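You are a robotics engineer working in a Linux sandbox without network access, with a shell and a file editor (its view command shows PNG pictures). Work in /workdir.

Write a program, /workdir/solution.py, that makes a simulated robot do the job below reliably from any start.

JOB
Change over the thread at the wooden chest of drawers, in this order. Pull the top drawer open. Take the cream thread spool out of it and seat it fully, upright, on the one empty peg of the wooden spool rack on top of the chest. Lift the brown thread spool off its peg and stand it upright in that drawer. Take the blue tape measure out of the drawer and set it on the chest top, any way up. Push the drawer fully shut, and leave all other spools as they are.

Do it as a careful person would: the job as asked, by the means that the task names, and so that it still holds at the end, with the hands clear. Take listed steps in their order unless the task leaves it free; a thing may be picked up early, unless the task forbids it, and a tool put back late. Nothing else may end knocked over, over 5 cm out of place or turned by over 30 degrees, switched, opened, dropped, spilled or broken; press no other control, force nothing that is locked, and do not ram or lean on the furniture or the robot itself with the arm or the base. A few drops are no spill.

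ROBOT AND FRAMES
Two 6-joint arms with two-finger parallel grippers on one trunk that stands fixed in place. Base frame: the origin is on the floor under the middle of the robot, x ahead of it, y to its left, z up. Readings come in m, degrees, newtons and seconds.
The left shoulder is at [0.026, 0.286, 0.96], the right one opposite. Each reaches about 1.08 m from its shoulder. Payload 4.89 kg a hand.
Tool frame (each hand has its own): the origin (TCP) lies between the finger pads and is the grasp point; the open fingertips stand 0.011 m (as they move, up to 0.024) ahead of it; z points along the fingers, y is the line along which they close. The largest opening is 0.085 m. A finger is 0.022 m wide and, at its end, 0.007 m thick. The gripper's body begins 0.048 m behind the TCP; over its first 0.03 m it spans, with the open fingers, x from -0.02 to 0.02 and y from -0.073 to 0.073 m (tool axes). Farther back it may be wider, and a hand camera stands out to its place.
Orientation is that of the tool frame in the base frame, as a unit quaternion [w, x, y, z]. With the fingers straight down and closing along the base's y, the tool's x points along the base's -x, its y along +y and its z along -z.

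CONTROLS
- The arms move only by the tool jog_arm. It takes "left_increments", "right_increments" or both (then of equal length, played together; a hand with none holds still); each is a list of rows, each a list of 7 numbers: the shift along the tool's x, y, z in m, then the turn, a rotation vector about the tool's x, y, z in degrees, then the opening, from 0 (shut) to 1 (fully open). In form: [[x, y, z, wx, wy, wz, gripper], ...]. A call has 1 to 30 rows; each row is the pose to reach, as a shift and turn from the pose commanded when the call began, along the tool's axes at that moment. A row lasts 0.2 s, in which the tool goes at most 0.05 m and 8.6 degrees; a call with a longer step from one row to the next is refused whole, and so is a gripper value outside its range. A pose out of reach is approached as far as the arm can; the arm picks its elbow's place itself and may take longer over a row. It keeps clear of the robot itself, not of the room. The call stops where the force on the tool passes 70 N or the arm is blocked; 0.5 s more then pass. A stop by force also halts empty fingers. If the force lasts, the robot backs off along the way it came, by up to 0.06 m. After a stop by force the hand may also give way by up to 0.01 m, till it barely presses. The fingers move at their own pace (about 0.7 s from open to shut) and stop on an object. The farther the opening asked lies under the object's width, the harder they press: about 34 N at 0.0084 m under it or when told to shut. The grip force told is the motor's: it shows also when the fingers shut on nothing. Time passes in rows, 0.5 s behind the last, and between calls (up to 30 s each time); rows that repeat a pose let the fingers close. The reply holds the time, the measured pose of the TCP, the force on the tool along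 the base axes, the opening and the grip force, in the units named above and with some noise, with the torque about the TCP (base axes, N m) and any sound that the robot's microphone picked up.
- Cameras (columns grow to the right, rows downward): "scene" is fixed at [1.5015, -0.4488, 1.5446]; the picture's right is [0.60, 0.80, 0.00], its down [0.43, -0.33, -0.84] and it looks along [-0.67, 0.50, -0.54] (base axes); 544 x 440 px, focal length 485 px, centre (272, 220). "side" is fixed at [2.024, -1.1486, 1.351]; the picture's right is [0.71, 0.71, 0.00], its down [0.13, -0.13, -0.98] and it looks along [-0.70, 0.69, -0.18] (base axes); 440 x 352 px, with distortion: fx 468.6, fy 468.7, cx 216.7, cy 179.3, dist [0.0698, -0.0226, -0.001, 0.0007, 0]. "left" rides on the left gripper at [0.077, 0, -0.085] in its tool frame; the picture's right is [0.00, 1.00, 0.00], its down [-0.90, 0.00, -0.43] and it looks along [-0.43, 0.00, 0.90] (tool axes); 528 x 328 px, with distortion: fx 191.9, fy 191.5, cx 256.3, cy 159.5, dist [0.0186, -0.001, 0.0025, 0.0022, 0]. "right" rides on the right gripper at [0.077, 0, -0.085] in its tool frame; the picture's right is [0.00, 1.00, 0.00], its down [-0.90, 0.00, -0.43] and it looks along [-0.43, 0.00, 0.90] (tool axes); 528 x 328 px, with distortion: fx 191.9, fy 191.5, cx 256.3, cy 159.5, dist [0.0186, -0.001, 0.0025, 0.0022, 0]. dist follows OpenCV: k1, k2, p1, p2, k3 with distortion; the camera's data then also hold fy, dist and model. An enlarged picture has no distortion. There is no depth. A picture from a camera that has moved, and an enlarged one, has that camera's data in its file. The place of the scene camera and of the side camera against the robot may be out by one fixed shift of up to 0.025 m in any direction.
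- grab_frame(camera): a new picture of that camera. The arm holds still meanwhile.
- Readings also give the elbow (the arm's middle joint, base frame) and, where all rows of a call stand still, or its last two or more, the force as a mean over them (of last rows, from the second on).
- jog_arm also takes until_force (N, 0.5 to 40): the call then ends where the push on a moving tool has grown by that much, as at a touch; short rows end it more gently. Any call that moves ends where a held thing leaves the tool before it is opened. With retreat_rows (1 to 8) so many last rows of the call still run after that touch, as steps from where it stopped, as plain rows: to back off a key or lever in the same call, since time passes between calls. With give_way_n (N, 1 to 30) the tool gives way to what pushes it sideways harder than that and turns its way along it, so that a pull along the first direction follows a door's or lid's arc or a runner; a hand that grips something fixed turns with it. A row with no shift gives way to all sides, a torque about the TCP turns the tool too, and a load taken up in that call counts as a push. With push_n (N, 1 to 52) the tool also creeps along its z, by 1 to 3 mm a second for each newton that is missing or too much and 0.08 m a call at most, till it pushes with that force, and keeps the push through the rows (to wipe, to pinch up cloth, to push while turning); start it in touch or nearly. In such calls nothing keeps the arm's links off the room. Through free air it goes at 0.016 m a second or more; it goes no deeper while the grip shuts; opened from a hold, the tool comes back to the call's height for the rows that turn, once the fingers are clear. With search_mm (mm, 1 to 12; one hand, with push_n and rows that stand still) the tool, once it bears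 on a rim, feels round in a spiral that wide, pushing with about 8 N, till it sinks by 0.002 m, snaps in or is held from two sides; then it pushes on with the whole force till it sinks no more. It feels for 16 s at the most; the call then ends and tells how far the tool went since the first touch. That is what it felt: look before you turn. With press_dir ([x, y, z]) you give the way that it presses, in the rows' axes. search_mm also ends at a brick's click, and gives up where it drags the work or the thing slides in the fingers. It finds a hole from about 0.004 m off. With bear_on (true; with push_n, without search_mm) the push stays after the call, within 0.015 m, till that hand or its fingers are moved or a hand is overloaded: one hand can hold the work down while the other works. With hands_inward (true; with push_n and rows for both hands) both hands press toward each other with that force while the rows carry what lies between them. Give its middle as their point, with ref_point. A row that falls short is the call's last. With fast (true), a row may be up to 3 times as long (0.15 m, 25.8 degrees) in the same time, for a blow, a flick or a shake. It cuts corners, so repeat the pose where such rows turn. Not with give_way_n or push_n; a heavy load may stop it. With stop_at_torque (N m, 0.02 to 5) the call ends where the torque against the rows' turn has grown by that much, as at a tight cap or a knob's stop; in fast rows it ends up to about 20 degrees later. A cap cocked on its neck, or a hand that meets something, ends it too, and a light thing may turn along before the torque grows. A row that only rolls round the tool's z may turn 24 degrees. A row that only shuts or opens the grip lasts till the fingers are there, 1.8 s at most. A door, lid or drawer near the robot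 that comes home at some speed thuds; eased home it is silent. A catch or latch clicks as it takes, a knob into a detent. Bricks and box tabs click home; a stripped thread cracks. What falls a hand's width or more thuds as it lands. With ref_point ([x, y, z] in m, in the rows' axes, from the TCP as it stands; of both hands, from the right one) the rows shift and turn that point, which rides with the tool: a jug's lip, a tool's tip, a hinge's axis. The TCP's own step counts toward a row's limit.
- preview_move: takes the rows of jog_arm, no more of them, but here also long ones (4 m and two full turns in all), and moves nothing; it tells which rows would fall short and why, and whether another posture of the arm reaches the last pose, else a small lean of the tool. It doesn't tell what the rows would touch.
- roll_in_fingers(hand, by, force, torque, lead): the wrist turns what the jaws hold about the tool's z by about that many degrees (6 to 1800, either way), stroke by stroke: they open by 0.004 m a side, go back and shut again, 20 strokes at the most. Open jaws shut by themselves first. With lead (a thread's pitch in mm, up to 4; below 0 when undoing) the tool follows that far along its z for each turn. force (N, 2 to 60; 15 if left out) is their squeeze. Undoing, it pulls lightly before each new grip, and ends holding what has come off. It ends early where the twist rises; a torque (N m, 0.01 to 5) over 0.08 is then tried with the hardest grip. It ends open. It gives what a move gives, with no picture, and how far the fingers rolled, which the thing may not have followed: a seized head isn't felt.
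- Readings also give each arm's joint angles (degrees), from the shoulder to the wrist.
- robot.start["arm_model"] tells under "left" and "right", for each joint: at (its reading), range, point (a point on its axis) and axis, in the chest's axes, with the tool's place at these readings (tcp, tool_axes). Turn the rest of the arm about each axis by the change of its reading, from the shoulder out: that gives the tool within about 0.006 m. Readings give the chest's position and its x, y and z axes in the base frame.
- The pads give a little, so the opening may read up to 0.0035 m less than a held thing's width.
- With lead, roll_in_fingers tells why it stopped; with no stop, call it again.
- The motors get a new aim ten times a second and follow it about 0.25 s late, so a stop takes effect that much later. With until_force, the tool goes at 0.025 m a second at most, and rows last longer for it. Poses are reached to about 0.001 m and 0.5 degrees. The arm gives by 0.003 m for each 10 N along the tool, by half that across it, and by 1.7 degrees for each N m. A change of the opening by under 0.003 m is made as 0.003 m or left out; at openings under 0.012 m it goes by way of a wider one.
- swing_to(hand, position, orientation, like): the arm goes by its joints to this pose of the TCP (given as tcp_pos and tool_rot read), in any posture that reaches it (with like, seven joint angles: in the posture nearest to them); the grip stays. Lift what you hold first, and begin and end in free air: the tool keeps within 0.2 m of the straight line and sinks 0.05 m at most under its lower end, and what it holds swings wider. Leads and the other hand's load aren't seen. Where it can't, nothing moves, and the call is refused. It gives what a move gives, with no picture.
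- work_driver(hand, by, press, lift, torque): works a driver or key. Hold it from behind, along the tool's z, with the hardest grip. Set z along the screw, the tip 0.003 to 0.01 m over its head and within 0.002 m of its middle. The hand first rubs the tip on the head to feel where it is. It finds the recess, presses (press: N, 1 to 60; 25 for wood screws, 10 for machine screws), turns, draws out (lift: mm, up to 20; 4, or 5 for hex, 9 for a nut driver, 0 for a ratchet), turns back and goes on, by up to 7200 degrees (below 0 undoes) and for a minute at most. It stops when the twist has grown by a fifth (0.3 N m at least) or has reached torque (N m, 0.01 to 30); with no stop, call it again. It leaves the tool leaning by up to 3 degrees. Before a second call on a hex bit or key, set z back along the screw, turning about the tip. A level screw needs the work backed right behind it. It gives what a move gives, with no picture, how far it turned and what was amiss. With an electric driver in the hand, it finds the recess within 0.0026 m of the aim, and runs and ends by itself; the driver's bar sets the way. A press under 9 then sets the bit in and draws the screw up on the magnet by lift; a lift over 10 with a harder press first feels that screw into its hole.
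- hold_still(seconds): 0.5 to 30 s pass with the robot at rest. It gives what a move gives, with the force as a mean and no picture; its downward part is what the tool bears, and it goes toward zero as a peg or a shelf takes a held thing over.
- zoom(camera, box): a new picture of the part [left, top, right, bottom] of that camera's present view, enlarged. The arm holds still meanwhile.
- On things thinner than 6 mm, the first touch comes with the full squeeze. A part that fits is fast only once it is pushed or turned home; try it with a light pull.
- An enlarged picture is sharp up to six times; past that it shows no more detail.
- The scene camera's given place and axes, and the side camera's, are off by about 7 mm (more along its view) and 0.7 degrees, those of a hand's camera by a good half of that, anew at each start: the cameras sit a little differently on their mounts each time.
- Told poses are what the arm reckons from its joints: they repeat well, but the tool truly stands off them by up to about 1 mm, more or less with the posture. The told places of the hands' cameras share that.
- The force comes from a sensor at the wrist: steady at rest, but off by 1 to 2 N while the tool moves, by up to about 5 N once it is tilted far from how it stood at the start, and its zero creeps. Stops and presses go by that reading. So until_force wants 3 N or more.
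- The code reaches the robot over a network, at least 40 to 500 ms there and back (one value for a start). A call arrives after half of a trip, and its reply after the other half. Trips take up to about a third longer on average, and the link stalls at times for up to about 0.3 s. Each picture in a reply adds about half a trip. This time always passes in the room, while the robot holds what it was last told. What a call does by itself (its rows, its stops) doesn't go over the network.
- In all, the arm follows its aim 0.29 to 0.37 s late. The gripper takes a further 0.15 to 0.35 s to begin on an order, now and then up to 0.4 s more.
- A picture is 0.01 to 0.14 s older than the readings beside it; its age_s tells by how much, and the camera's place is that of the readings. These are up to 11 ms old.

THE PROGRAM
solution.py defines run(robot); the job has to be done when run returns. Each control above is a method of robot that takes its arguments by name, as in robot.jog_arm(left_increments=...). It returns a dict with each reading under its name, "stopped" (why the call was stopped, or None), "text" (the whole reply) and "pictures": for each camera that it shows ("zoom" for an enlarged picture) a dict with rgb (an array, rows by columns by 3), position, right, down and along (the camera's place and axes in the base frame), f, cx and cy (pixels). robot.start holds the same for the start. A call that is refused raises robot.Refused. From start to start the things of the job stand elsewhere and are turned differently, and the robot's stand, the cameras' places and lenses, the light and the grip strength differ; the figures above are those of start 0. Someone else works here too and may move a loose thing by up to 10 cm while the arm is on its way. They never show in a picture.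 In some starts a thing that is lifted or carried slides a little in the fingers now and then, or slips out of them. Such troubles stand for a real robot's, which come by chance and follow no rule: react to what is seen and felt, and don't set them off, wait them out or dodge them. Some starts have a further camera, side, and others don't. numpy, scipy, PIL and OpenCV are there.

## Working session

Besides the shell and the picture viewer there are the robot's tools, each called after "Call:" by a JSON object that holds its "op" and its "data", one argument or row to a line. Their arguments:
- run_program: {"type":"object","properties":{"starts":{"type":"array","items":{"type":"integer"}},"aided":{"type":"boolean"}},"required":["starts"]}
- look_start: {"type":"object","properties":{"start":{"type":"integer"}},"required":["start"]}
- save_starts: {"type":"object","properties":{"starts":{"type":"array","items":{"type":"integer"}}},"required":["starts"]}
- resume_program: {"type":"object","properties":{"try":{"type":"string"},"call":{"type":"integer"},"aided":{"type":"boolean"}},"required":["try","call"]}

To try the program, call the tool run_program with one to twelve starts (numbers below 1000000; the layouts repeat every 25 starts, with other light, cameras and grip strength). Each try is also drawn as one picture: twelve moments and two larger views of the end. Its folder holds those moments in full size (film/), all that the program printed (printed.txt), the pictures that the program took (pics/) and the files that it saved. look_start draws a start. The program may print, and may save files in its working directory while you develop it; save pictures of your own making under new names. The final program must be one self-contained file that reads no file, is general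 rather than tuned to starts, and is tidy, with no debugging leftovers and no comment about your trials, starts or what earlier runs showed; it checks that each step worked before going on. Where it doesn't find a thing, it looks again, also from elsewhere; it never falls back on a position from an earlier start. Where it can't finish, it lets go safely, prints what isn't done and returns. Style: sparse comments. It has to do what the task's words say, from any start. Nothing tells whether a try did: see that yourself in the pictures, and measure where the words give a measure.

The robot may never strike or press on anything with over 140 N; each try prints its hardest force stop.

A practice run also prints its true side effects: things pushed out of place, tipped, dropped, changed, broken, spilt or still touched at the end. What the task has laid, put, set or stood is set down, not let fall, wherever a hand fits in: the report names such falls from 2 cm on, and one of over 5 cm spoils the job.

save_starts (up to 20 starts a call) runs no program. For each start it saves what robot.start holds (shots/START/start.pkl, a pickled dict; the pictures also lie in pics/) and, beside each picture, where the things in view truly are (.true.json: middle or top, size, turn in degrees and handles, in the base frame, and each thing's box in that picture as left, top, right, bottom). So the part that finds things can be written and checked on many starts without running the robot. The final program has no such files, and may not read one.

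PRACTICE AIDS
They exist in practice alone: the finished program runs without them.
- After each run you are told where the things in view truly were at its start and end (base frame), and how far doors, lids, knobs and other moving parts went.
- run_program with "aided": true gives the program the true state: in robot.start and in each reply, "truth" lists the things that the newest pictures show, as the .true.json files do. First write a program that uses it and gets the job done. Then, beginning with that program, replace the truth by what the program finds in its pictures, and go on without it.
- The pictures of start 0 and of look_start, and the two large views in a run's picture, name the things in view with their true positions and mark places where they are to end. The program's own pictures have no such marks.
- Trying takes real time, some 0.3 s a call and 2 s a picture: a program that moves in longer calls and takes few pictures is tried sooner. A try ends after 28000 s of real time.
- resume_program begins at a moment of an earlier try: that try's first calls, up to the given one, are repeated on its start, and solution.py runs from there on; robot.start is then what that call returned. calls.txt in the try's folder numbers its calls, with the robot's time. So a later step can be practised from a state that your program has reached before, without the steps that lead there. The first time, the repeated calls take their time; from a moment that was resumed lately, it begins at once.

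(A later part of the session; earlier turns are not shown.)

```bash
cd /workdir && cat src/e_things.py src/f_arm.py
```

```text
def attitudes(headings, leans):
    return np.array([tool_axes(heading, math.radians(lean)) for heading in headings for lean in leans])


class Thing:
    """A loose thing: the middle of its foot, its length, width and height, and its turn unless it stands round."""

    def __init__(self, foot, size=UPRIGHT, yaw=None, colour=None):
        self.foot, self.size, self.yaw, self.colour = np.array(foot, float), np.array(size), yaw, colour
        self.middle, self.top = self.foot + UP * size[2] / 2, self.foot + UP * size[2]
        self.lying = yaw is not None and colour is not None

    def same(self, other):
        return other is not None and np.linalg.norm(self.foot - other.foot) < 0.015

    def turn_from(self, other):
        period = math.pi / (2 if self.size[:2].min() > SPOOL_H else 1)
        return 0.0 if self.yaw is None else (self.yaw - other.yaw + period / 2) % period - period / 2

    def turned(self, turn):
        return Thing(self.foot, self.size, self.yaw + turn, self.colour)

    def holds(self):
        """Grips that keep it the same way up, each with the attitudes of the hand that take it so."""
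        if self.yaw is None:
            turns, ways = np.radians(np.arange(0, 360, 5)), [(0.013, 0.005, 0, 0), (0.007, 0.012, 0, 1.5)]
        elif self.lying:
            skews = [skew for skew in range(0, 360, 15) if skew % 180 not in (30, 45, 135, 150)]
            turns, ways = np.array([self.yaw]), [(0.0145, 0.0165, skew, 0) for skew in skews]
        elif self.size[2] < SPOOL_H:
            turns, ways = self.yaw + HALF_TURNS, [(0.0145, 0.0165, skew, 0) for skew in (0, 90)]
        else:
            turns, ways = self.yaw + HALF_TURNS, [(0.028, 0, 0, 0), (0.033, 0.004, 90, 0)]
            ways += [(0.018, ahead, skew, 130 * ahead) for ahead in (0.008, 0.018) for skew in (0, -15, 15)]
        grips = [Grip(self, lean, *way) for way in ways for lean in LEANS[::1 if self.yaw is None else 2]]
        return [(grip, grip.attitudes(turns)) for grip in grips]

    def raising_holds(self, yaws=None):
        """Grips on a spool lying at these turns that stand it up with a quarter turn of the hand."""
        raised, yaws = Thing(self.foot, colour=self.colour), np.array([self.yaw]) if yaws is None else yaws
        return [(Grip(raised, way * lean, 0.02, 0.0175), attitudes(yaws + way * math.pi / 2, [way * (lean - 90)]))
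                for lean in range(35, 70, 5) for way in (1, -1) if way * lean in LEANS]

    def add_to(self, solids):
        if self.yaw is None:
            solids.post(self.foot, self.size[0] / 2, self.size[2])
        else:
            solids.box(self.middle, self.size / 2, self.yaw)


class Grip:
    """How a thing sits in a leaning hand: held so far under its top and ahead of the TCP, and turned by the skew."""

    def __init__(self, thing, lean, depth, ahead, skew=0.0, cost=0.0):
        self.thing, self.lean, self.skew = thing, lean, math.radians(skew)
        rot = self.attitudes(np.zeros(1))[0]
        across = np.abs(rot[:2, 1]) + 1e-6
        self.width = min(thing.size[:2] @ across, *((thing.size[:2] + 0.03 * across[::-1]) / across))
        self.cost = cost + 0.04 * abs(lean - 12) + 1.5 * abs(math.sin(2 * self.skew)) + 60 * self.width
        self.opening = min(self.width + (0.0095 if self.width < 0.03 else 0.015), FULL_GAP)
        self.middle = np.array([0, 0, ahead]) - rot[2] * (thing.size[2] / 2 - depth)
        radius = min(thing.size) / 2
        spans = [np.linspace(-1, 1, 3) * (s / 2 - radius) for s in thing.size]
        pts = np.unique(np.array(list(itertools.product(*spans))).round(4), axis=0)
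        self.balls = np.c_[self.middle + pts @ rot, np.full(len(pts), radius * 1.2)]

    def attitudes(self, yaws):
        return attitudes(yaws + self.skew, [self.lean])

    def tcp(self, middle, rot):
        return np.asarray(middle) - rot @ self.middle

    def standing(self, foot, rot):
        return self.tcp(foot + UP * self.thing.size[2] / 2, rot)

    def left_at(self, foot, rot):
        yaw = None if self.thing.yaw is None else math.atan2(rot[0, 1], -rot[1, 1]) - self.skew
        return Thing(foot, self.thing.size, yaw, self.thing.colour)


def side_colour(views, top):
    """The colour of a spool's thread as a share of the white of its end; None if no view shows its side."""
    samples = []
    for view in views:
        sight = view.origin - top
        toward, slope = unit(sight * (1, 1, 0)), sight[2] / max(np.hypot(*sight[:2]), 1e-6)
        across = np.cross(UP, toward)
        depths = np.arange(0.004, 0.0125, 0.001) * slope
        depths = depths[(depths > 0.006) & (depths < 0.034)]
        pts = np.array([top + toward * (SPOOL_R - 0.002) + across * d - UP * depth
                        for depth in depths for d in (-0.004, 0, 0.004)])
        if len(pts) and view.sees(np.r_[pts, [top]], 3).all():
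            white = view.sample(top + 0.009 * np.array([across, -across, toward, -toward])).mean(0)
            samples.extend((view.sample(pts) / np.maximum(white, 1))[view.shows(pts)])
    return np.median(samples, 0) if samples else None


def unlike(colour, wanted):
    """How far colours are from the wanted one; the shade counts less than the hue."""
    if colour is None:
        return math.inf
    d = np.log(colour + 0.05) - np.log(np.array(wanted) + 0.05)
    shade = d.mean(-1)
    return np.hypot(np.linalg.norm(d - shade[..., None], axis=-1), 0.5 * shade)


def find_spools(views, level):
    """The upright spools and reels on a level, each with the height that the crossing of its views gives."""
    groups = []
    for view in views:
        for point in find_discs(view, level.raised((SPOOL_H + REEL_H) / 2)):
            group = next((g for g in groups if np.linalg.norm(g[0][0] - point) < 0.018), None)
            if group is None:
                groups.append(group := [])
            group.append((point, unit(point - view.origin)))
    spools = []
    for group in groups:
        squares = [np.eye(3) - np.outer(ray, ray) for _, ray in group] + [np.outer(UP, UP) * 1e-4]
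        points = [point for point, _ in group] + [group[0][0]]
        top = np.linalg.solve(sum(squares), sum(s @ p for s, p in zip(squares, points)))
        spools.append(Thing([*top[:2], level.z], (*UPRIGHT[:2], top[2] - level.z), colour=side_colour(views, top)))
    return spools


def polish(cost, x, reach):
    simplex = x + np.r_[np.zeros((1, 3)), np.diag([1, 1, 30]) * reach]
    return minimize(cost, x, method="Nelder-Mead", options={"initial_simplex": simplex, "maxfev": 60}).x


def thread_map(view, colour):
    """How unlike this thread each pixel is."""
    rgb = cv2.GaussianBlur(view.rgb.astype(np.float32), (0, 0), 0.8) / view.tint
    white = np.percentile(rgb[view.clear > 0, 0], 75) / 0.8
    return np.where(view.clear > 0, np.minimum(unlike(rgb / white, colour), 0.6), math.nan).astype(np.float32)


def thread_edges(view, image, middle, yaw):
    """How plainly the thread ends at the two sides and the two rims of a spool that lies here."""
    axis = np.array([-math.sin(yaw), math.cos(yaw), 0])
    side = unit(np.cross(axis, view.origin - middle))
    front = np.cross(side, axis)
    along, turn = np.linspace(-0.02, 0.02, 7)[:, None], np.linspace(-0.8, 0.8, 7)[:, None]
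    arc = SPOOL_R * (np.cos(turn) * front + np.sin(turn) * side)
    pts = middle + np.array([[along * axis + s * side * (SPOOL_R - 0.001 + d) for s in (-1, 1)]
                             + [arc + s * axis * (SPOOL_H / 2 - 0.0035 + d) for s in (-1, 1)] for d in (-0.0025, 0.0025)])
    inner, outer = np.where(view.sees(pts), view.sample(pts, image), math.nan)
    return outer - inner


def find_lying(views, level, colour):
    """The spool of this colour that lies on its side on a level, or None."""
    step, images = 0.002, [thread_map(view, colour) for view in views]
    grid = level.raised(1.3 * SPOOL_R, 0.02).grid(step)
    flats = np.array([np.where(view.sees(grid), view.sample(grid, image), math.nan) for view, image in zip(views, images)])
    flat = (np.nansum(flats, 0) + 0.003) / (np.isfinite(flats).sum(0) + 0.01)
    v, u = np.mgrid[-18:19, -18:19] * step
    starts = []
    for yaw in np.arange(16) * math.pi / 16:
        across, along = u * math.cos(yaw) + v * math.sin(yaw), v * math.cos(yaw) - u * math.sin(yaw)
        means = []
        for a, b, half_a, half_b in ((0, 0, 19, 9), (0, 21, 19, 3), (0, -21, 19, 3), (31, 0, 4, 9), (-31, 0, 4, 9)):
            kernel = (np.abs(along * 1000 - a) <= half_a) & (np.abs(across * 1000 - b) <= half_b)
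            means.append(cv2.filter2D(flat, -1, kernel / kernel.sum()))
        score = np.min(means[1:], 0) - 1.3 * means[0]
        starts.append((score.max(), np.r_[grid.reshape(-1, 3)[score.argmax(), :2], level.yaw + yaw]))

    def edges(x):
        middle = np.r_[x[:2], level.z + SPOOL_R]
        steps = np.concatenate([thread_edges(view, image, middle, x[2]) for view, image in zip(views, images)], 1)
        return np.nansum(steps, 1) / np.maximum(np.isfinite(steps).sum(1), 7)

    fits = [polish(lambda x: -edges(x).sum(), x, 0.003) for _, x in sorted(starts, key=lambda s: -s[0])[:4]]
    x = max(fits, key=lambda x: edges(x).min())
    dbg("lyingfit", max(s[0] for s in starts), x, edges(x))
    return Thing([*x[:2], level.z], LYING, x[2], colour) if edges(x).min() > 0.04 else None


def tape_case(flat):
    """Points on the tape measure's case, round above and squarer below, and its size."""
    turn = np.arange(16) * math.pi / 8
    circle = np.c_[np.cos(turn), np.sin(turn)]
    corners = [(s * 0.0205, -0.018) + circle[8:] * 0.016 for s in (-1, 1)]
    layers = [(np.concatenate([circle * 0.034, *corners]), 0.015), (circle * 0.024, 0.018)]
    pts = np.concatenate([np.insert(profile, 1, s * side, 1) for profile, side in layers for s in (-1, 1)])
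    order = [0, 2, 1] if flat else [0, 1, 2]
    size = np.array(TAPE_SIZE)[order]
    return pts[:, order] + UP * size[2] / 2, size


def dark_blue_patch(view, level):
    """The middle of the largest dark patch with blue in it that lies over a level."""
    rgb = cv2.GaussianBlur(view.rgb.astype(np.float32), (0, 0), 0.8)
    grid = level.grid(0.01)
    shown = view.shows(grid)
    if shown.sum() < 20:
        return None
    blue = (rgb[..., 2] > 1.15 * rgb[..., 0] + 5) & (rgb[..., 2] > 1.1 * rgb[..., 1])
    limit = 0.5 * np.percentile(view.sample(grid, rgb)[shown, 0], 60)
    dark = (rgb[..., 0] < np.minimum(limit, 1.45 * rgb[..., 1] + 5)) | blue
    n = max(int(0.008 * view.focal[0] / max(view.origin[2] - level.z, 0.1)), 3)
    dark = cv2.morphologyEx(dark.astype(np.uint8) * view.clear, cv2.MORPH_OPEN, np.ones((n, n)))
    best = (0.0007, None)
    for contour in cv2.findContours(dark, cv2.RETR_EXTERNAL, cv2.CHAIN_APPROX_NONE)[0]:
        flat = view.hit(contour[:, 0], level.middle + UP * TAPE_SIZE[2] / 2)
        inside = cv2.drawContours(np.zeros_like(dark), [contour], 0, 1, -1) > 0
        area = cv2.contourArea(flat[:, :2].astype(np.float32))
        if best[0] < area < 0.01 and level.covers(flat.mean(0)) and blue[inside].mean() > 0.02:
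            best = (area, flat.mean(0))
    return best[1]


def outline_contrast(view, light, pts, step):
    """How much darker it is just inside the outline of these points than just outside."""
    hull = cv2.convexHull(view.project(pts).astype(np.float32))[:, 0]
    ring = np.r_[hull, hull[:1]]
    along = np.r_[0, np.cumsum(np.linalg.norm(np.diff(ring, axis=0), axis=1))]
    px = np.column_stack([np.interp(np.linspace(0, along[-1], 61), along, axis) for axis in ring.T])
    middles, outward = (px[1:] + px[:-1]) / 2, unit(np.diff(px, axis=0))[:, ::-1] * (step, -step)
    outer, inner = (cv2.remap(light, (middles + s * outward)[None].astype(np.float32), None, cv2.INTER_LINEAR,
                              borderValue=math.nan)[0] for s in (1, -1))
    contrast = np.clip(outer - inner, -0.2, 0.5)
    return np.nansum(contrast) / max(np.isfinite(contrast).sum(), 42)


def find_tape(views, level):
    """The tape measure, on its edge or flat, from the fit of its case to the edges in the views."""
    patches = [(view, dark_blue_patch(view, level)) for view in views]
    patches = [(view, middle) for view, middle in patches if middle is not None]
    if not patches:
        return None
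    guess = np.median([middle for _, middle in patches], 0)

    def cost(blur, shape):
        layers = []
        for view, _ in patches:
            sigma = max(blur * view.focal[0] / np.linalg.norm(view.origin - guess), 0.6)
            light = cv2.GaussianBlur(np.log(view.rgb[..., 0].astype(np.float32) + 12), (0, 0), sigma)
            layers.append((view, np.where(view.clear > 0, light, np.float32(math.nan)), 1.5 * sigma))
        return lambda x: -np.mean([outline_contrast(view, light, Frame(*x).at(shape + UP * level.z), step)
                                   for view, light, step in layers])

    fits = []
    for flat in (False, True):
        shape, size = tape_case(flat)
        rough, fine = cost(0.003, shape), cost(0.001, shape)
        places = guess[:2] + np.array(list(itertools.product(np.arange(-3, 4) * 0.007, repeat=2)))
        starts = [min(((*place, yaw) for place in places), key=rough)
                  for yaw in np.arange(0, math.pi * (1 + flat), math.pi / (4 if flat else 12))]
        for start in sorted(starts, key=rough)[:5]:
            x = polish(fine, polish(rough, start, 0.004), 0.0015)
            fits.append((-fine(x), Thing([*x[:2], level.z], size, x[2])))
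    contrast, tape = max(fits, key=lambda fit: fit[0])
    dbg("tapefit", [round(fit[0], 2) for fit in fits], tape)
    return tape if contrast > 0.2 else None


def wood_tint(views, top):
    """The camera's colour cast, from how it shows the chest's top."""
    pts = top.points(0.02)
    return np.median(np.concatenate([view.sample(pts)[view.shows(pts)] for view in views]), 0) / WOOD / 255


def bare_spots(views, top):
    """Points of the chest's top, each with the radius of bare wood round it."""
    step = 0.005
    grid = top.grid(step)
    votes = np.zeros(grid.shape[:2])
    for view in views:
        log = view.sample(grid, np.log(cv2.GaussianBlur(view.rgb.astype(np.float32), (0, 0), 1.0) + 12))
        shown = view.shows(grid)
        if shown.any():
            d = log - np.median(log[shown], 0)
            bare = (np.abs(d[..., 0] - d[..., 1]) < 0.14) & (np.abs(d[..., 1] - d[..., 2]) < 0.2) & (d[..., 1] > -0.5)
            votes += shown * np.where(bare, 1, -1)
    free = cv2.medianBlur((votes > 0).astype(np.uint8), 3)
    room = cv2.distanceTransform(np.pad(free, 1), cv2.DIST_L2, 5)[1:-1, 1:-1] * step - step
    return grid[::2, ::2].reshape(-1, 3), room[::2, ::2].ravel()


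def knob_offset(view, chest, knob):
    """How far along the front the metal knob lies from where it is expected; None if none is there."""
    span = np.arange(-0.04, 0.0401, 0.001)
    across, upward = np.meshgrid(span, span)
    rising = unit(np.cross(chest.axes[:, 0], knob - view.origin))
    grid = knob + across[..., None] * chest.axes[:, 0] + upward[..., None] * rising
    warmth, shown = view.sample(grid, warmth_and_light(view.rgb))[..., 0], view.shows(grid)
    metal = (warmth < np.median(warmth[shown]) - 0.15) & shown & (np.hypot(across, upward) < 0.03)
    return across[metal].mean() if 300 < metal.sum() < 1600 else None


class Link:
    """The robot with its latest readings."""

    def __init__(self, robot):
        self.robot, self.readings = robot, dict(robot.start)

    def call(self, control, **arguments):
        try:
            reply = getattr(self.robot, control)(**arguments)
        except self.robot.Refused as refusal:
            raise Trouble(f"{control} was refused: {refusal}") from None
        self.readings.update(reply)
        return reply

    def picture(self, camera, box=None):
        if box is None:
            return View(self.call("grab_frame", camera=camera)["pictures"][camera])
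        return View(self.call("zoom", camera=camera, box=box)["pictures"]["zoom"])


class Arm:
    def __init__(self, link, name):
        self.link, self.name, self.other = link, name, None
        self.kin = Kinematics(link.readings["arm_model"][name], np.array(link.readings["chest position"]))
        self.home = self.pos, self.rot
        hand = hand_balls(FULL_GAP)[FINGER_BALLS::3]
        links, radii = arm_balls(self.kin.solve(*self.home)[1], self.rot[None])
        self.parked = np.r_[self.pos + hand[:, :3] @ self.rot.T, links[0]], np.r_[hand[:, 3] + 0.015, radii]
        self.lens = View(link.readings["pictures"][name])
        self.mount = self.rot.T @ (self.lens.origin - self.pos), self.rot.T @ self.lens.axes
        self.eye_error, self.tint = None, np.ones(3)
        self.opening, self.load, self.start = FULL_GAP, NO_LOAD, self.pos

    def read(self, key):
        return np.array(self.link.readings[f"{self.name}_{key}"], float)

    @property
    def pos(self):
        return self.read("tcp_pos")

    @property
    def rot(self):
        return Rotation.from_quat(np.roll(self.read("tool_rot"), -1)).as_matrix()

    @property
    def gap(self):
        return float(self.read("finger_gap"))

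    @property
    def drift(self):
        """The last hand's breadth of its latest move."""
        way = self.pos - self.start
        return unit(way) * min(np.linalg.norm(way), 0.12)

    @property
    def joints(self):
        return np.radians(self.read("joint angles"))[Kinematics.JOINTS]

    def clearance(self, pos, rot, solids, gap, load=NO_LOAD):
        """The room to spare in each pose, against the solids, the robot itself and the limits of the joints."""
        pos = np.atleast_2d(pos)
        rot = np.broadcast_to(rot, (len(pos), 3, 3))
        _, chain, margin = self.kin.solve(pos, rot)
        room = np.minimum((margin - 0.08) * 0.3, 0.05)
        ok = room > -0.02
        if ok.any():
            balls = np.r_[hand_balls(gap), load]
            hand = pos[ok, None] + balls[:, :3] @ np.swapaxes(rot[ok], 1, 2)
            links, radii = arm_balls(chain[ok], rot[ok])
            spare = np.clip(-balls[:, 2] * 0.05, 0, 0.008)
            other, other_radii = self.other.parked
            room[ok] = np.min([
                room[ok],
                (solids.distance(hand) - balls[:, 3] - spare).min(1),
                (solids.distance(links[:, 2:]) - radii[2:] - 0.015).min(1),
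                2 * (ball_gap(hand[:, FINGER_BALLS:], balls[FINGER_BALLS:, 3], links[:, :17], radii[:17]) - 0.028),
                ball_gap(np.concatenate([hand[:, ::7], links], 1), np.r_[balls[::7, 3], radii],
                         other[None], other_radii) - 0.05], 0)
        return room

    def effort(self, pos, rot):
        return np.linalg.norm((self.kin.solve(pos, rot)[0] - self.joints) * JOINT_WEIGHTS, axis=1)

    def jog(self, shifts, turns, **options):
        rows = [[*shift, *turn, self.opening / FULL_GAP] for shift, turn in zip(shifts.tolist(), turns.tolist())]
        self.start = self.pos
        stopped = self.link.call("jog_arm", **{f"{self.name}_increments": rows}, **options)["stopped"]
        dbg(" jog", self.name, len(rows), self.pos, self.read("contact_force"), self.gap, options, stopped)
        if stopped and not ("until_force" in options and "as was asked" in stopped):
            raise Trouble(f"the {self.name} arm was stopped: {stopped}")
        return bool(stopped)

    def follow(self, pos, rot, step, **options):
        """Plays a path, easing in and out; tells whether a touch ended it."""
        turns = Rotation.from_matrix(rot)
        lengths = np.maximum(np.linalg.norm(np.diff(pos, axis=0), axis=1) / step,
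                             (turns[:-1].inv() * turns[1:]).magnitude() / math.radians(7))
        along = np.r_[0, np.cumsum(lengths + 1e-6)]
        pieces = math.ceil(along[-1] / 23)
        count = math.ceil(along[-1] / pieces) + 2
        speed = np.minimum(np.minimum(np.arange(count) + 1, count - np.arange(count)), 3)
        for piece in range(pieces):
            marks = np.minimum((piece + np.cumsum(speed) / speed.sum()) / pieces * along[-1], along[-1])
            places = np.column_stack([np.interp(marks, along, axis) for axis in np.transpose(pos)])
            attitudes = Slerp(along, turns)(marks).as_matrix()
            if self.jog((places - self.pos) @ self.rot, np.degrees(rotv(self.rot.T @ attitudes)), **options):
                return True
            if np.linalg.norm(places[-1] - self.pos) > 0.02:
                raise Trouble(f"the {self.name} arm fell short of its way")
        return False

    def line(self, pos, rot=None, step=0.02, **options):
        rot = self.rot if rot is None else rot
        return self.follow(np.array([self.pos, pos]), np.array([self.rot, rot]), step, **options)

    def fingers(self, gap):
        if abs(gap - self.opening) > 0.002:
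            self.opening = min(gap, FULL_GAP)
            self.jog(np.zeros((1, 3)), np.zeros((1, 3)))

    def feel_in(self, way):
        """Feels round till the held thing finds its hole, and pushes it home."""
        rows = [[0] * 6 + [self.opening / FULL_GAP]] * 10
        self.link.call("jog_arm", **{f"{self.name}_increments": rows}, push_n=6, search_mm=4,
                       press_dir=(way @ self.rot).tolist())
        dbg("feel", self.link.readings["text"])

    def route(self, pos, rot, solids):
        """Poses along a clear way, found on a small roadmap in joint space."""
        gap = max(self.gap, self.opening)
        ends = np.array([self.joints, self.kin.solve(pos, rot)[0][0]])
        end_pos, end_rot = self.kin.forward(ends)
        end_room = self.clearance(end_pos, end_rot, solids, gap, self.load)

        def poses_and_spare(q):
            p, r = self.kin.forward(q)
            away = np.linalg.norm(p[:, None] - end_pos, axis=2)
            need = np.minimum((end_room - 0.003 + 0.1 * np.maximum(away - 0.03, 0)).min(1), 0.025)
            return p, r, self.clearance(p, r, solids, gap, self.load) - need

        def leg(a, b):
            return poses_and_spare(np.linspace(a, b, int(np.abs((b - a) * JOINT_WEIGHTS).sum() / 0.02) + 2))

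        chance = np.random.default_rng(0)
        lifts = [p + UP * rise + unit((self.kin.foot - p) * (1, 1, 0)) * back
                 for p in end_pos for rise in (0.05, 0.12, 0.22) for back in (0, 0.08)]
        lifted, _, margin = self.kin.solve(np.array(lifts), np.repeat(end_rot, 6, 0))
        known = np.r_[ends, lifted[margin > 0.1], [self.kin.q0]]
        mix = chance.dirichlet(np.full(len(known), 0.2), 80) @ known + chance.normal(0, 0.12, (80, 6)) / JOINT_WEIGHTS
        nodes = np.r_[known[2:], np.clip(mix, *self.kin.limits.T)]
        nodes = np.r_[ends, nodes[poses_and_spare(nodes)[2] > 0.005][:45]]
        cost = np.linalg.norm((nodes[:, None] - nodes) * JOINT_WEIGHTS, axis=2) + 0.1
        ways, queue = {}, [(0, 0, 0, 0)]
        while queue and 1 not in ways:
            _, spent, node, parent = heapq.heappop(queue)
            if node in ways:
                continue
            way = leg(nodes[parent], nodes[node])
            if node == 0 or way[2].min() >= 0:
                ways[node] = ways.get(parent, []) + [way[:2]] * (node > 0)
                for k in set(range(len(nodes))) - set(ways):
                    heapq.heappush(queue, (spent + cost[node, k] + cost[k, 1], spent + cost[node, k], k, node))
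        if 1 not in ways:
            raise Trouble(f"no clear way for the {self.name} arm")
        dbg(" route", self.name, len(ways[1]), end_room)
        return [np.concatenate(part) for part in zip(*ways[1])]

    def travel(self, pos, rot, solids):
        if np.linalg.norm(pos - self.pos) > 0.003 or np.linalg.norm(rotv(rot @ self.rot.T)) > 0.03:
            self.follow(*self.route(pos, rot, solids), 0.035 if len(self.load) else 0.045)
        if np.linalg.norm(pos - self.pos) > 0.004 or np.linalg.norm(rotv(rot @ self.rot.T)) > 0.02:
            self.line(pos, rot)

    def corrected(self, view):
        if self.eye_error is not None and not view.corrected:
            view = view.moved(self.eye_error[:3], self.eye_error[3:])
            view.corrected = True
        return view

    def look(self, points=None):
        """A picture from the hand's camera, enlarged on these points, with the hand and its load masked."""
        box = None
        if points is not None:
            lens = copy.copy(self.lens)
            lens.origin, lens.axes = self.pos + self.rot @ self.mount[0], self.rot @ self.mount[1]
            px = np.clip(lens.project(points), 0, lens.size)
            half = lens.size * np.clip(np.max(np.ptp(px, axis=0) / lens.size), 0.2, 1) / 2
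            middle = np.clip((px.min(0) + px.max(0)) / 2, half, lens.size - half)
            box = np.r_[middle - half, middle + half].round().astype(int).tolist()
        view = self.corrected(self.link.picture(self.name, box))
        balls, view.tint = np.r_[hand_balls(self.gap)[:-2], self.load], self.tint
        view.hide(self.pos + balls[:, :3] @ self.rot.T, balls[:, 3] + 0.003)
        dbg("view", view, self)
        return view
```

```bash
cd /workdir && sed -n 1,330p src/g_job.py
```

```text
def merit(room):
    """Rises with the room to spare, steeply where there is little."""
    return np.where(room > 0.001, -0.04 / (np.abs(room) + 0.001), -np.inf)


def spread(arm, spots, bonus):
    """A goal: a few of the best spots, well apart and near the arm, with a bonus for each spot and heading."""
    kept = []
    for i in np.argsort(8 * np.linalg.norm(spots - arm.kin.foot, axis=1) - bonus):
        if len(kept) < 14 and all(np.linalg.norm(spots[i] - spots[k]) > 0.05 for k in kept):
            kept.append(i)
    return spots[kept], np.tile(bonus[kept, None], 24)


def halo(point, radius):
    return point + radius * np.array(list(itertools.product((-1, 1), repeat=3)))


def rise_over(feet):
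    return np.where(feet[..., 2:] < RIM_Z, 0.125, 0.066) * UP


def gather(things, solids):
    for thing in things:
        thing.add_to(solids)
    return solids


class Room:
    """What is known of the chest and the things at it."""

    def __init__(self):
        self.chest = self.rack = self.free_peg = self.brown_peg = None
        self.out = 0.0
        self.racked, self.loose = {}, {FLOOR_Z: [], TOP_Z: []}

    def peg(self, index):
        return self.rack.at(PEGS[index] + UP * RACK_Z)

    def knob(self, side, out):
        return self.chest.at(side * KNOB_U, KNOB_V - out, KNOB_Z)

    def top(self):
        return self.chest.area(TOP_HALF, TOP_Z)

    def drawer(self, back=INSIDE_V[1]):
        front, back = INSIDE_V[0] - self.out, back - self.out
        return self.chest.area((INSIDE_U, (back - front) / 2), FLOOR_Z, v=(front + back) / 2)

    def open_part(self):
        return self.drawer(self.out - TOP_HALF[1])

    def furniture(self, out):
        solids, (half_u, half_v), both = Solids(), TOP_HALF, np.array([-1, 1])

        def block(*spans):
            low, high = np.sort(spans).T
            solids.box(self.chest.at((low + high) / 2), (high - low) / 2, self.chest.yaw)

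        solids.box(*BEAM)
        solids.post(np.zeros(3), 0.05, 2.0)
        block(both * half_u, both * half_v, (TOP_Z - 0.024, TOP_Z if self.rack else TOP_Z + 0.17))
        block(both * half_u, (FRONT_V, half_v), (0, 0.735))
        block(both * half_u, (INSIDE_V[1] - out, half_v), (0, TOP_Z - 0.024))
        block(both * 0.383, (FRONT_V - out, INSIDE_V[0] - WALL - out), (0.735, TOP_Z - 0.024))
        block(both * INSIDE_U, (FRONT_V - out, INSIDE_V[0] - out), (0.735, RIM_Z))
        block(both * INSIDE_U, (FRONT_V - out, 0), (0.735, FLOOR_Z))
        for side in both:
            block((side * INSIDE_U, side * (INSIDE_U + WALL)), (FRONT_V - out, 0), (0.735, RIM_Z))
            block((side * INSIDE_U, side * half_u), (FRONT_V, half_v), (0, TOP_Z - 0.024))
        # Keep out of where a wall may be behind, low furniture ahead, and tall things at the end away from the rack.
        block(both * 3, (half_v + 0.035, 1), (0, 3))
        block(both * 3, (-3, -0.72), (0, 0.8))
        if self.rack:
            far = -np.sign(self.chest.local(self.rack.origin)[0])
            block((far * 0.1, far * half_u), (-0.1, half_v), (TOP_Z, TOP_Z + 0.16))
            block((far * 0.48, far * 2), (-half_v, half_v), (0, 1.33))
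            solids.box(self.rack.at(0, 0, TOP_Z), (*RACK_HALF, RACK_Z - TOP_Z), self.rack.yaw)
            for peg in set(range(len(PEGS))) - set(self.racked):
                solids.post(self.peg(peg), 0.003, PEG_H)
        return solids

    def solids(self, but=None):
        solids = self.furniture(self.out)
        for side in (-1, 1):
            solids.post(self.knob(side, self.out) - UP * KNOB_WIDTH / 2, KNOB_WIDTH / 2, KNOB_WIDTH)
        things = itertools.chain(self.racked.values(), *self.loose.values())
        return gather((thing for thing in things if not thing.same(but)), solids)

    def note(self, thing):
        self.loose[FLOOR_Z if thing.foot[2] < RIM_Z else TOP_Z].append(thing)

    def forget(self, thing):
        self.racked = {peg: other for peg, other in self.racked.items() if not other.same(thing)}
        self.loose = {z: [other for other in things if not other.same(thing)] for z, things in self.loose.items()}


class Scout(Room):
    """Finds things with the cameras."""

    def __init__(self, robot):
        super().__init__()
        self.link = Link(robot)
        self.arms = left, right = [Arm(self.link, name) for name in ("left", "right")]
        left.other, right.other = right, left
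        self.arm, self.lost_at = None, np.zeros(3)
        self.fresh, self.looked, self.overviews = {}, [], []

    def use(self, arm):
        if self.arm not in (None, arm):
            self.arm.travel(*self.arm.home, self.solids())
        self.arm = arm

    def use_nearest(self, point):
        if self.arm is None or not len(self.arm.load):
            self.use(min(self.arms, key=lambda arm: np.linalg.norm((arm.kin.foot - point)[:2])))

    def vantage(self, eye_area, points):
        """A view from the place in this area that shows most of these points and differs from the earlier ones."""
        arm, eyes = self.arm, eye_area.points(max(eye_area.half.min() / 1.2, 0.07))
        rot = attitudes(self.chest.yaw + np.radians(np.arange(0, 360, 22.5)), (5, 20, 35, 50, 65))
        eyes, rot = np.repeat(eyes, len(rot), 0), np.tile(rot, (len(eyes), 1, 1))
        pos, axes = eyes - rot @ arm.mount[0], rot @ arm.mount[1]
        x, y, depth = np.moveaxis((points - eyes[:, None]) @ axes, -1, 0)
        score = 8 * ((np.abs(x) < 1.25 * depth) & (y > -0.75 * depth) & (y < 0.18 * depth)).mean(1)
        score -= 0.6 * arm.effort(pos, rot)
        score += np.min([np.minimum(10 * np.linalg.norm(eyes - view.origin, axis=1), 2)
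                         + np.minimum(np.linalg.norm(rotv(axes @ view.axes.T), axis=1), 1)
                         for view in self.looked] or [0], 0)
        solids = self.solids()
        keep = np.argsort(-score - 100 * (arm.kin.solve(pos, rot)[2] > 0.15))[:300]
        score = score[keep] + 0.5 * merit(arm.clearance(pos[keep], rot[keep], solids, FULL_GAP, arm.load) - 0.01)
        if not np.isfinite(score.max()):
            raise Trouble("there is no place to look from")
        best = keep[score.argmax()]
        dbg("vantage", arm.name, self.chest.local(eyes[best]), score.max())
        if not len(arm.load):
            arm.fingers(FULL_GAP)
        arm.travel(pos[best], rot[best], solids)
        self.looked.append(arm.look())
        return self.looked[-1]

    def find_chest(self):
        """Finds the chest roughly with the fixed camera, then exactly with a hand's."""
        view = self.link.picture("scene")
        places = search_chest(view)
        rack = fit_rack(find_discs(view, places[0][1].area(TOP_HALF + 0.3, RACK_Z + SPOOL_H)), places[0][1].yaw)

        def bears_rack(chest):
            return rack and chest.area(TOP_HALF, 0).covers(rack.origin) and abs(math.sin(rack.yaw - chest.yaw)) < 0.12

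        self.chest = max(places, key=lambda place: place[0] * (1.3 if bears_rack(place[1]) else 1))[1]
        self.rack, self.racked = None, {}
        dbg("rough", self.chest, rack)
        self.use_nearest((rack or self.chest).origin)
        view = self.vantage(self.chest.area((0.55, 0.2), TOP_Z + 0.5, v=-0.2), self.top().points(0.1))
        self.chest = search_chest(view, self.chest)[0][1]
        self.rack = fit_rack(find_discs(view, self.top().raised(RACK_Z + SPOOL_H - TOP_Z)), self.chest.yaw)
        dbg("overview", self.chest, self.rack)
        if self.rack is None:
            raise Trouble("the spool rack was not found")
        self.racked = {peg: Thing(self.peg(peg)) for peg in range(len(PEGS))}
        closer = self.survey_rack()
        self.overviews = [self.arm.corrected(view)]
        self.chest, agreeing = fit_chest(self.chest, self.overviews + closer, 0.024)
        dbg("chest", self.chest, agreeing)
        if min(agreeing) < 12:
            raise Trouble("the chest's top was not made out")
        empty = set(range(len(PEGS))) - set(self.racked)
        brown = min(self.racked, key=lambda peg: unlike(self.racked[peg].colour, BROWN))
        if len(empty) != 1 or unlike(self.racked[brown].colour, BROWN) > 0.25:
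            raise Trouble("the rack does not show a brown spool and one empty peg")
        self.free_peg, self.brown_peg = empty.pop(), brown

    def survey_rack(self, spools=len(PEGS) - 1):
        """Looks at the rack from several sides, which also tells how the hand's camera sits on its mount."""
        arm, z, views = self.arm, RACK_Z + SPOOL_H, []
        if "rack" in self.fresh and arm.eye_error is not None:
            return self.fresh["rack"]
        for _ in range(5):
            views.append(self.vantage(self.rack.area(0.25, RACK_Z + 0.3), self.rack.at(PEGS * 1.7 + UP * z)))
            tops = np.concatenate([find_discs(view, self.rack.area(np.add(RACK_HALF, 0.11), z)) for view in views])
            rack = fit_rack(tops, self.rack.yaw)
            if rack and len(views) > 1 and len(set(pegs_under(rack, tops)) - {-1}) >= spools:
                if arm.eye_error is None:
                    arm.eye_error = calibrate(views, rack)
                    dbg("calibrated", arm.name, arm.eye_error)
                if arm.eye_error is not None:
                    break
        else:
            raise Trouble("the spool rack was not made out")
        views = [arm.corrected(view) for view in views]
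        arm.tint = wood_tint(views, self.top())
        tops = np.concatenate([find_discs(view, rack.area(np.add(RACK_HALF, 0.02), z)) for view in views])
        self.rack = settle_rack(rack, tops)
        pegs = pegs_under(self.rack, tops)
        middles = {peg: np.median(tops[pegs == peg], 0) for peg in set(pegs.tolist()) - {-1}}
        self.racked = {peg: Thing(top - UP * SPOOL_H, colour=side_colour(views, top)) for peg, top in middles.items()}
        dbg("rack", self.rack, arm.tint, self.racked)
        self.fresh["rack"] = views
        return views

    def survey(self, level):
        """Looks over the drawer's floor or the chest's top, and notes what stands on it."""
        if level.z in self.fresh:
            return self.fresh[level.z]
        self.use_nearest(level.middle)
        self.survey_rack()
        points, views = np.concatenate([level.raised(rise, -0.01).points(0.06) for rise in (0, 0.065)]), []
        eyes = self.open_part().raised(0.4, (-0.03, -0.075)) if level.z == FLOOR_Z else level.raised(0.4, -0.03)
        hidden = points
        while len(views) < (8 if len(hidden) > 0.04 * len(points) else 4):
            self.vantage(eyes, np.r_[points, np.repeat(hidden, 4, 0)])
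            views += [self.arm.look(points[side * level.frame.local(points)[:, 0] > -0.07]) for side in (-1, 1)]
            hidden = points[~np.any([view.shows(points) for view in views], 0)]
            dbg("hidden", len(hidden), len(points))
        for view, spool in itertools.product(views, self.racked.values()):
            view.hide(np.linspace(spool.foot, spool.top, 4), np.full(4, 1.15 * SPOOL_R))
        tape = find_tape(views, level)
        self.loose[level.z], self.fresh[level.z] = find_spools(views, level) + [tape] * bool(tape), views
        dbg("survey", self.loose[level.z])
        return views

    def search_spool(self, colour):
        for level in (self.drawer(), self.top()):
            views = self.survey(level)
            spools = [thing for thing in self.loose[level.z] if thing.yaw is None and thing.size[2] > REEL_H + 0.005]
            best = min(spools, key=lambda spool: unlike(spool.colour, colour), default=None)
            if best and unlike(best.colour, colour) < 0.28:
                return Thing(best.foot, colour=colour)
            lying = find_lying(views, level, colour)
            if lying:
                lying = self.as_it_fell(lying)
                self.note(lying)
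                return lying
        raise Trouble("the spool was not found")

    def as_it_fell(self, spool):
        """A spool's ends look alike; its top is taken to be the end away from where it was lost."""
        top_way = np.array([-math.sin(spool.yaw), math.cos(spool.yaw), 0])
        dbg("fell", self.lost_at, spool)
        return spool.turned(math.pi * (dot(spool.foot - self.lost_at, top_way) < 0))

    def search_tape(self):
        for level in (self.drawer(), self.top()):
            self.survey(level)
            for thing in self.loose[level.z]:
                if thing.yaw is not None and not thing.lying:
                    return thing
        raise Trouble("the tape measure was not found")

    def see_again(self, thing):
        """The thing as it shows from close by; None if it is not about there."""
        view, near = self.arm.look(halo(thing.middle, 0.05)), Area(thing.foot, 0.06)
        if thing.yaw is not None:
            now = find_lying([view], near, thing.colour) if thing.lying else find_tape([view], near)
            return now and now.turned(math.pi * (math.cos(now.yaw - thing.yaw) < 0))
        spools = [Thing(top - UP * SPOOL_H, colour=thing.colour) for top in find_discs(view, Area(thing.top, 0.03))]
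        return next((spool for spool in spools if spool.same(thing)), None)

    def check_around(self, foot):
        """Makes sure that nothing unknown has come to stand near this spot of the drawer."""
        view, near = self.arm.look(halo(foot, 0.09)), Area(foot, 0.09)
        known = gather(self.loose[FLOOR_Z], Solids())
        for point in [spool.middle for spool in find_spools([view], near)] + [dark_blue_patch(view, near)]:
            if point is not None and known.distance(point[None]) > 0.015:
                dbg("unknown", point)
                raise Trouble("something in the drawer has been moved")


class Handler(Scout):
    """Takes things and sets them down. A goal is a method that tells spots, and a bonus for each spot and heading."""

    def __init__(self, robot):
        super().__init__(robot)
        self.held = self.way_back = None

    def headings(self, bonus):
        return self.chest.yaw + np.tile(np.linspace(0, 2 * math.pi, bonus.shape[1], endpoint=False), len(bonus))

    def onto_peg(self, *_):
        return self.peg(self.free_peg)[None], np.zeros((1, 72))

    def free_floor(self, arm, thing, margin=0.007):
        need = thing.size[:2].max() / 2 + 0.024
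        spots = self.open_part().raised(0, -need - margin).points(0.02)
        room = gather(self.loose[FLOOR_Z], Solids()).distance(spots + UP * 0.02, need + 0.032)
        return spread(arm, spots[room > need], 60 * room[room > need])

    def bare_top(self, arm, _):
        spots, room = bare_spots(self.overviews + self.survey_rack(), self.top())
        room = np.minimum(room, self.solids().distance(spots + UP * 0.04) + 0.02)
        return spread(arm, spots[room > 0.036], 150 * np.minimum(room[room > 0.036], 0.055))

    def anywhere(self, arm, thing):
        return map(np.concatenate, zip(self.free_floor(arm, thing), self.bare_top(arm, thing)))

    def room_to_raise(self, arm, spool):
        """Where and how a spool may be laid so that the hand can stand it up."""
        spots, bonus = self.free_floor(arm, spool, 0.03)
        feet, solids = np.repeat(spots, bonus.shape[1], 0), self.solids()
        best = np.max([self.descent(arm, grip, grip.tcp(feet + UP * SPOOL_R, rot), rot, rise_over(feet), solids)
                       for grip, rot in spool.raising_holds(self.headings(bonus))], 0).reshape(bonus.shape)
        return spots, bonus + best

    def descent(self, arm, grip, pos, rot, way, solids):
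        """The merit of each straight way from pos + way to pos."""
        way = np.broadcast_to(way, pos.shape)
        loaded_from = 0.25 if way[:, :2].any() else 1
        room = np.where(arm.kin.solve(pos + way, rot)[2] > 0.08, 1.0, -1.0)
        for share in (0, 1, 0.45, 0.25, 0.7, 0.1):
            ok, load = room > 0.001, grip.balls if share >= loaded_from else NO_LOAD
            if ok.any():
                here = arm.clearance(pos[ok] + way[ok] * share, rot[ok], solids, grip.opening, load)
                room[ok] = np.minimum(room[ok], here)
        return merit(room) - 0.7 * arm.effort(pos, rot)

    def best_place(self, arm, grip, spots, bonus, solids):
        """The merit, the spot and the attitude of the best way to set a thing down."""
        if not len(spots):
            return -np.inf, None, None
        feet, rot = np.repeat(spots, bonus.shape[1], 0), grip.attitudes(self.headings(bonus))
        score = self.descent(arm, grip, grip.standing(feet, rot), rot, rise_over(feet), solids) + bonus.ravel()
        return score.max(), feet[score.argmax()], rot[score.argmax()]

    def plan(self, thing, holds, goal):
        """The arm, the grip, the attitude and the way in that suit both the thing and its goal."""
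        solids, rise = self.solids(thing), rise_over(thing.foot)
```

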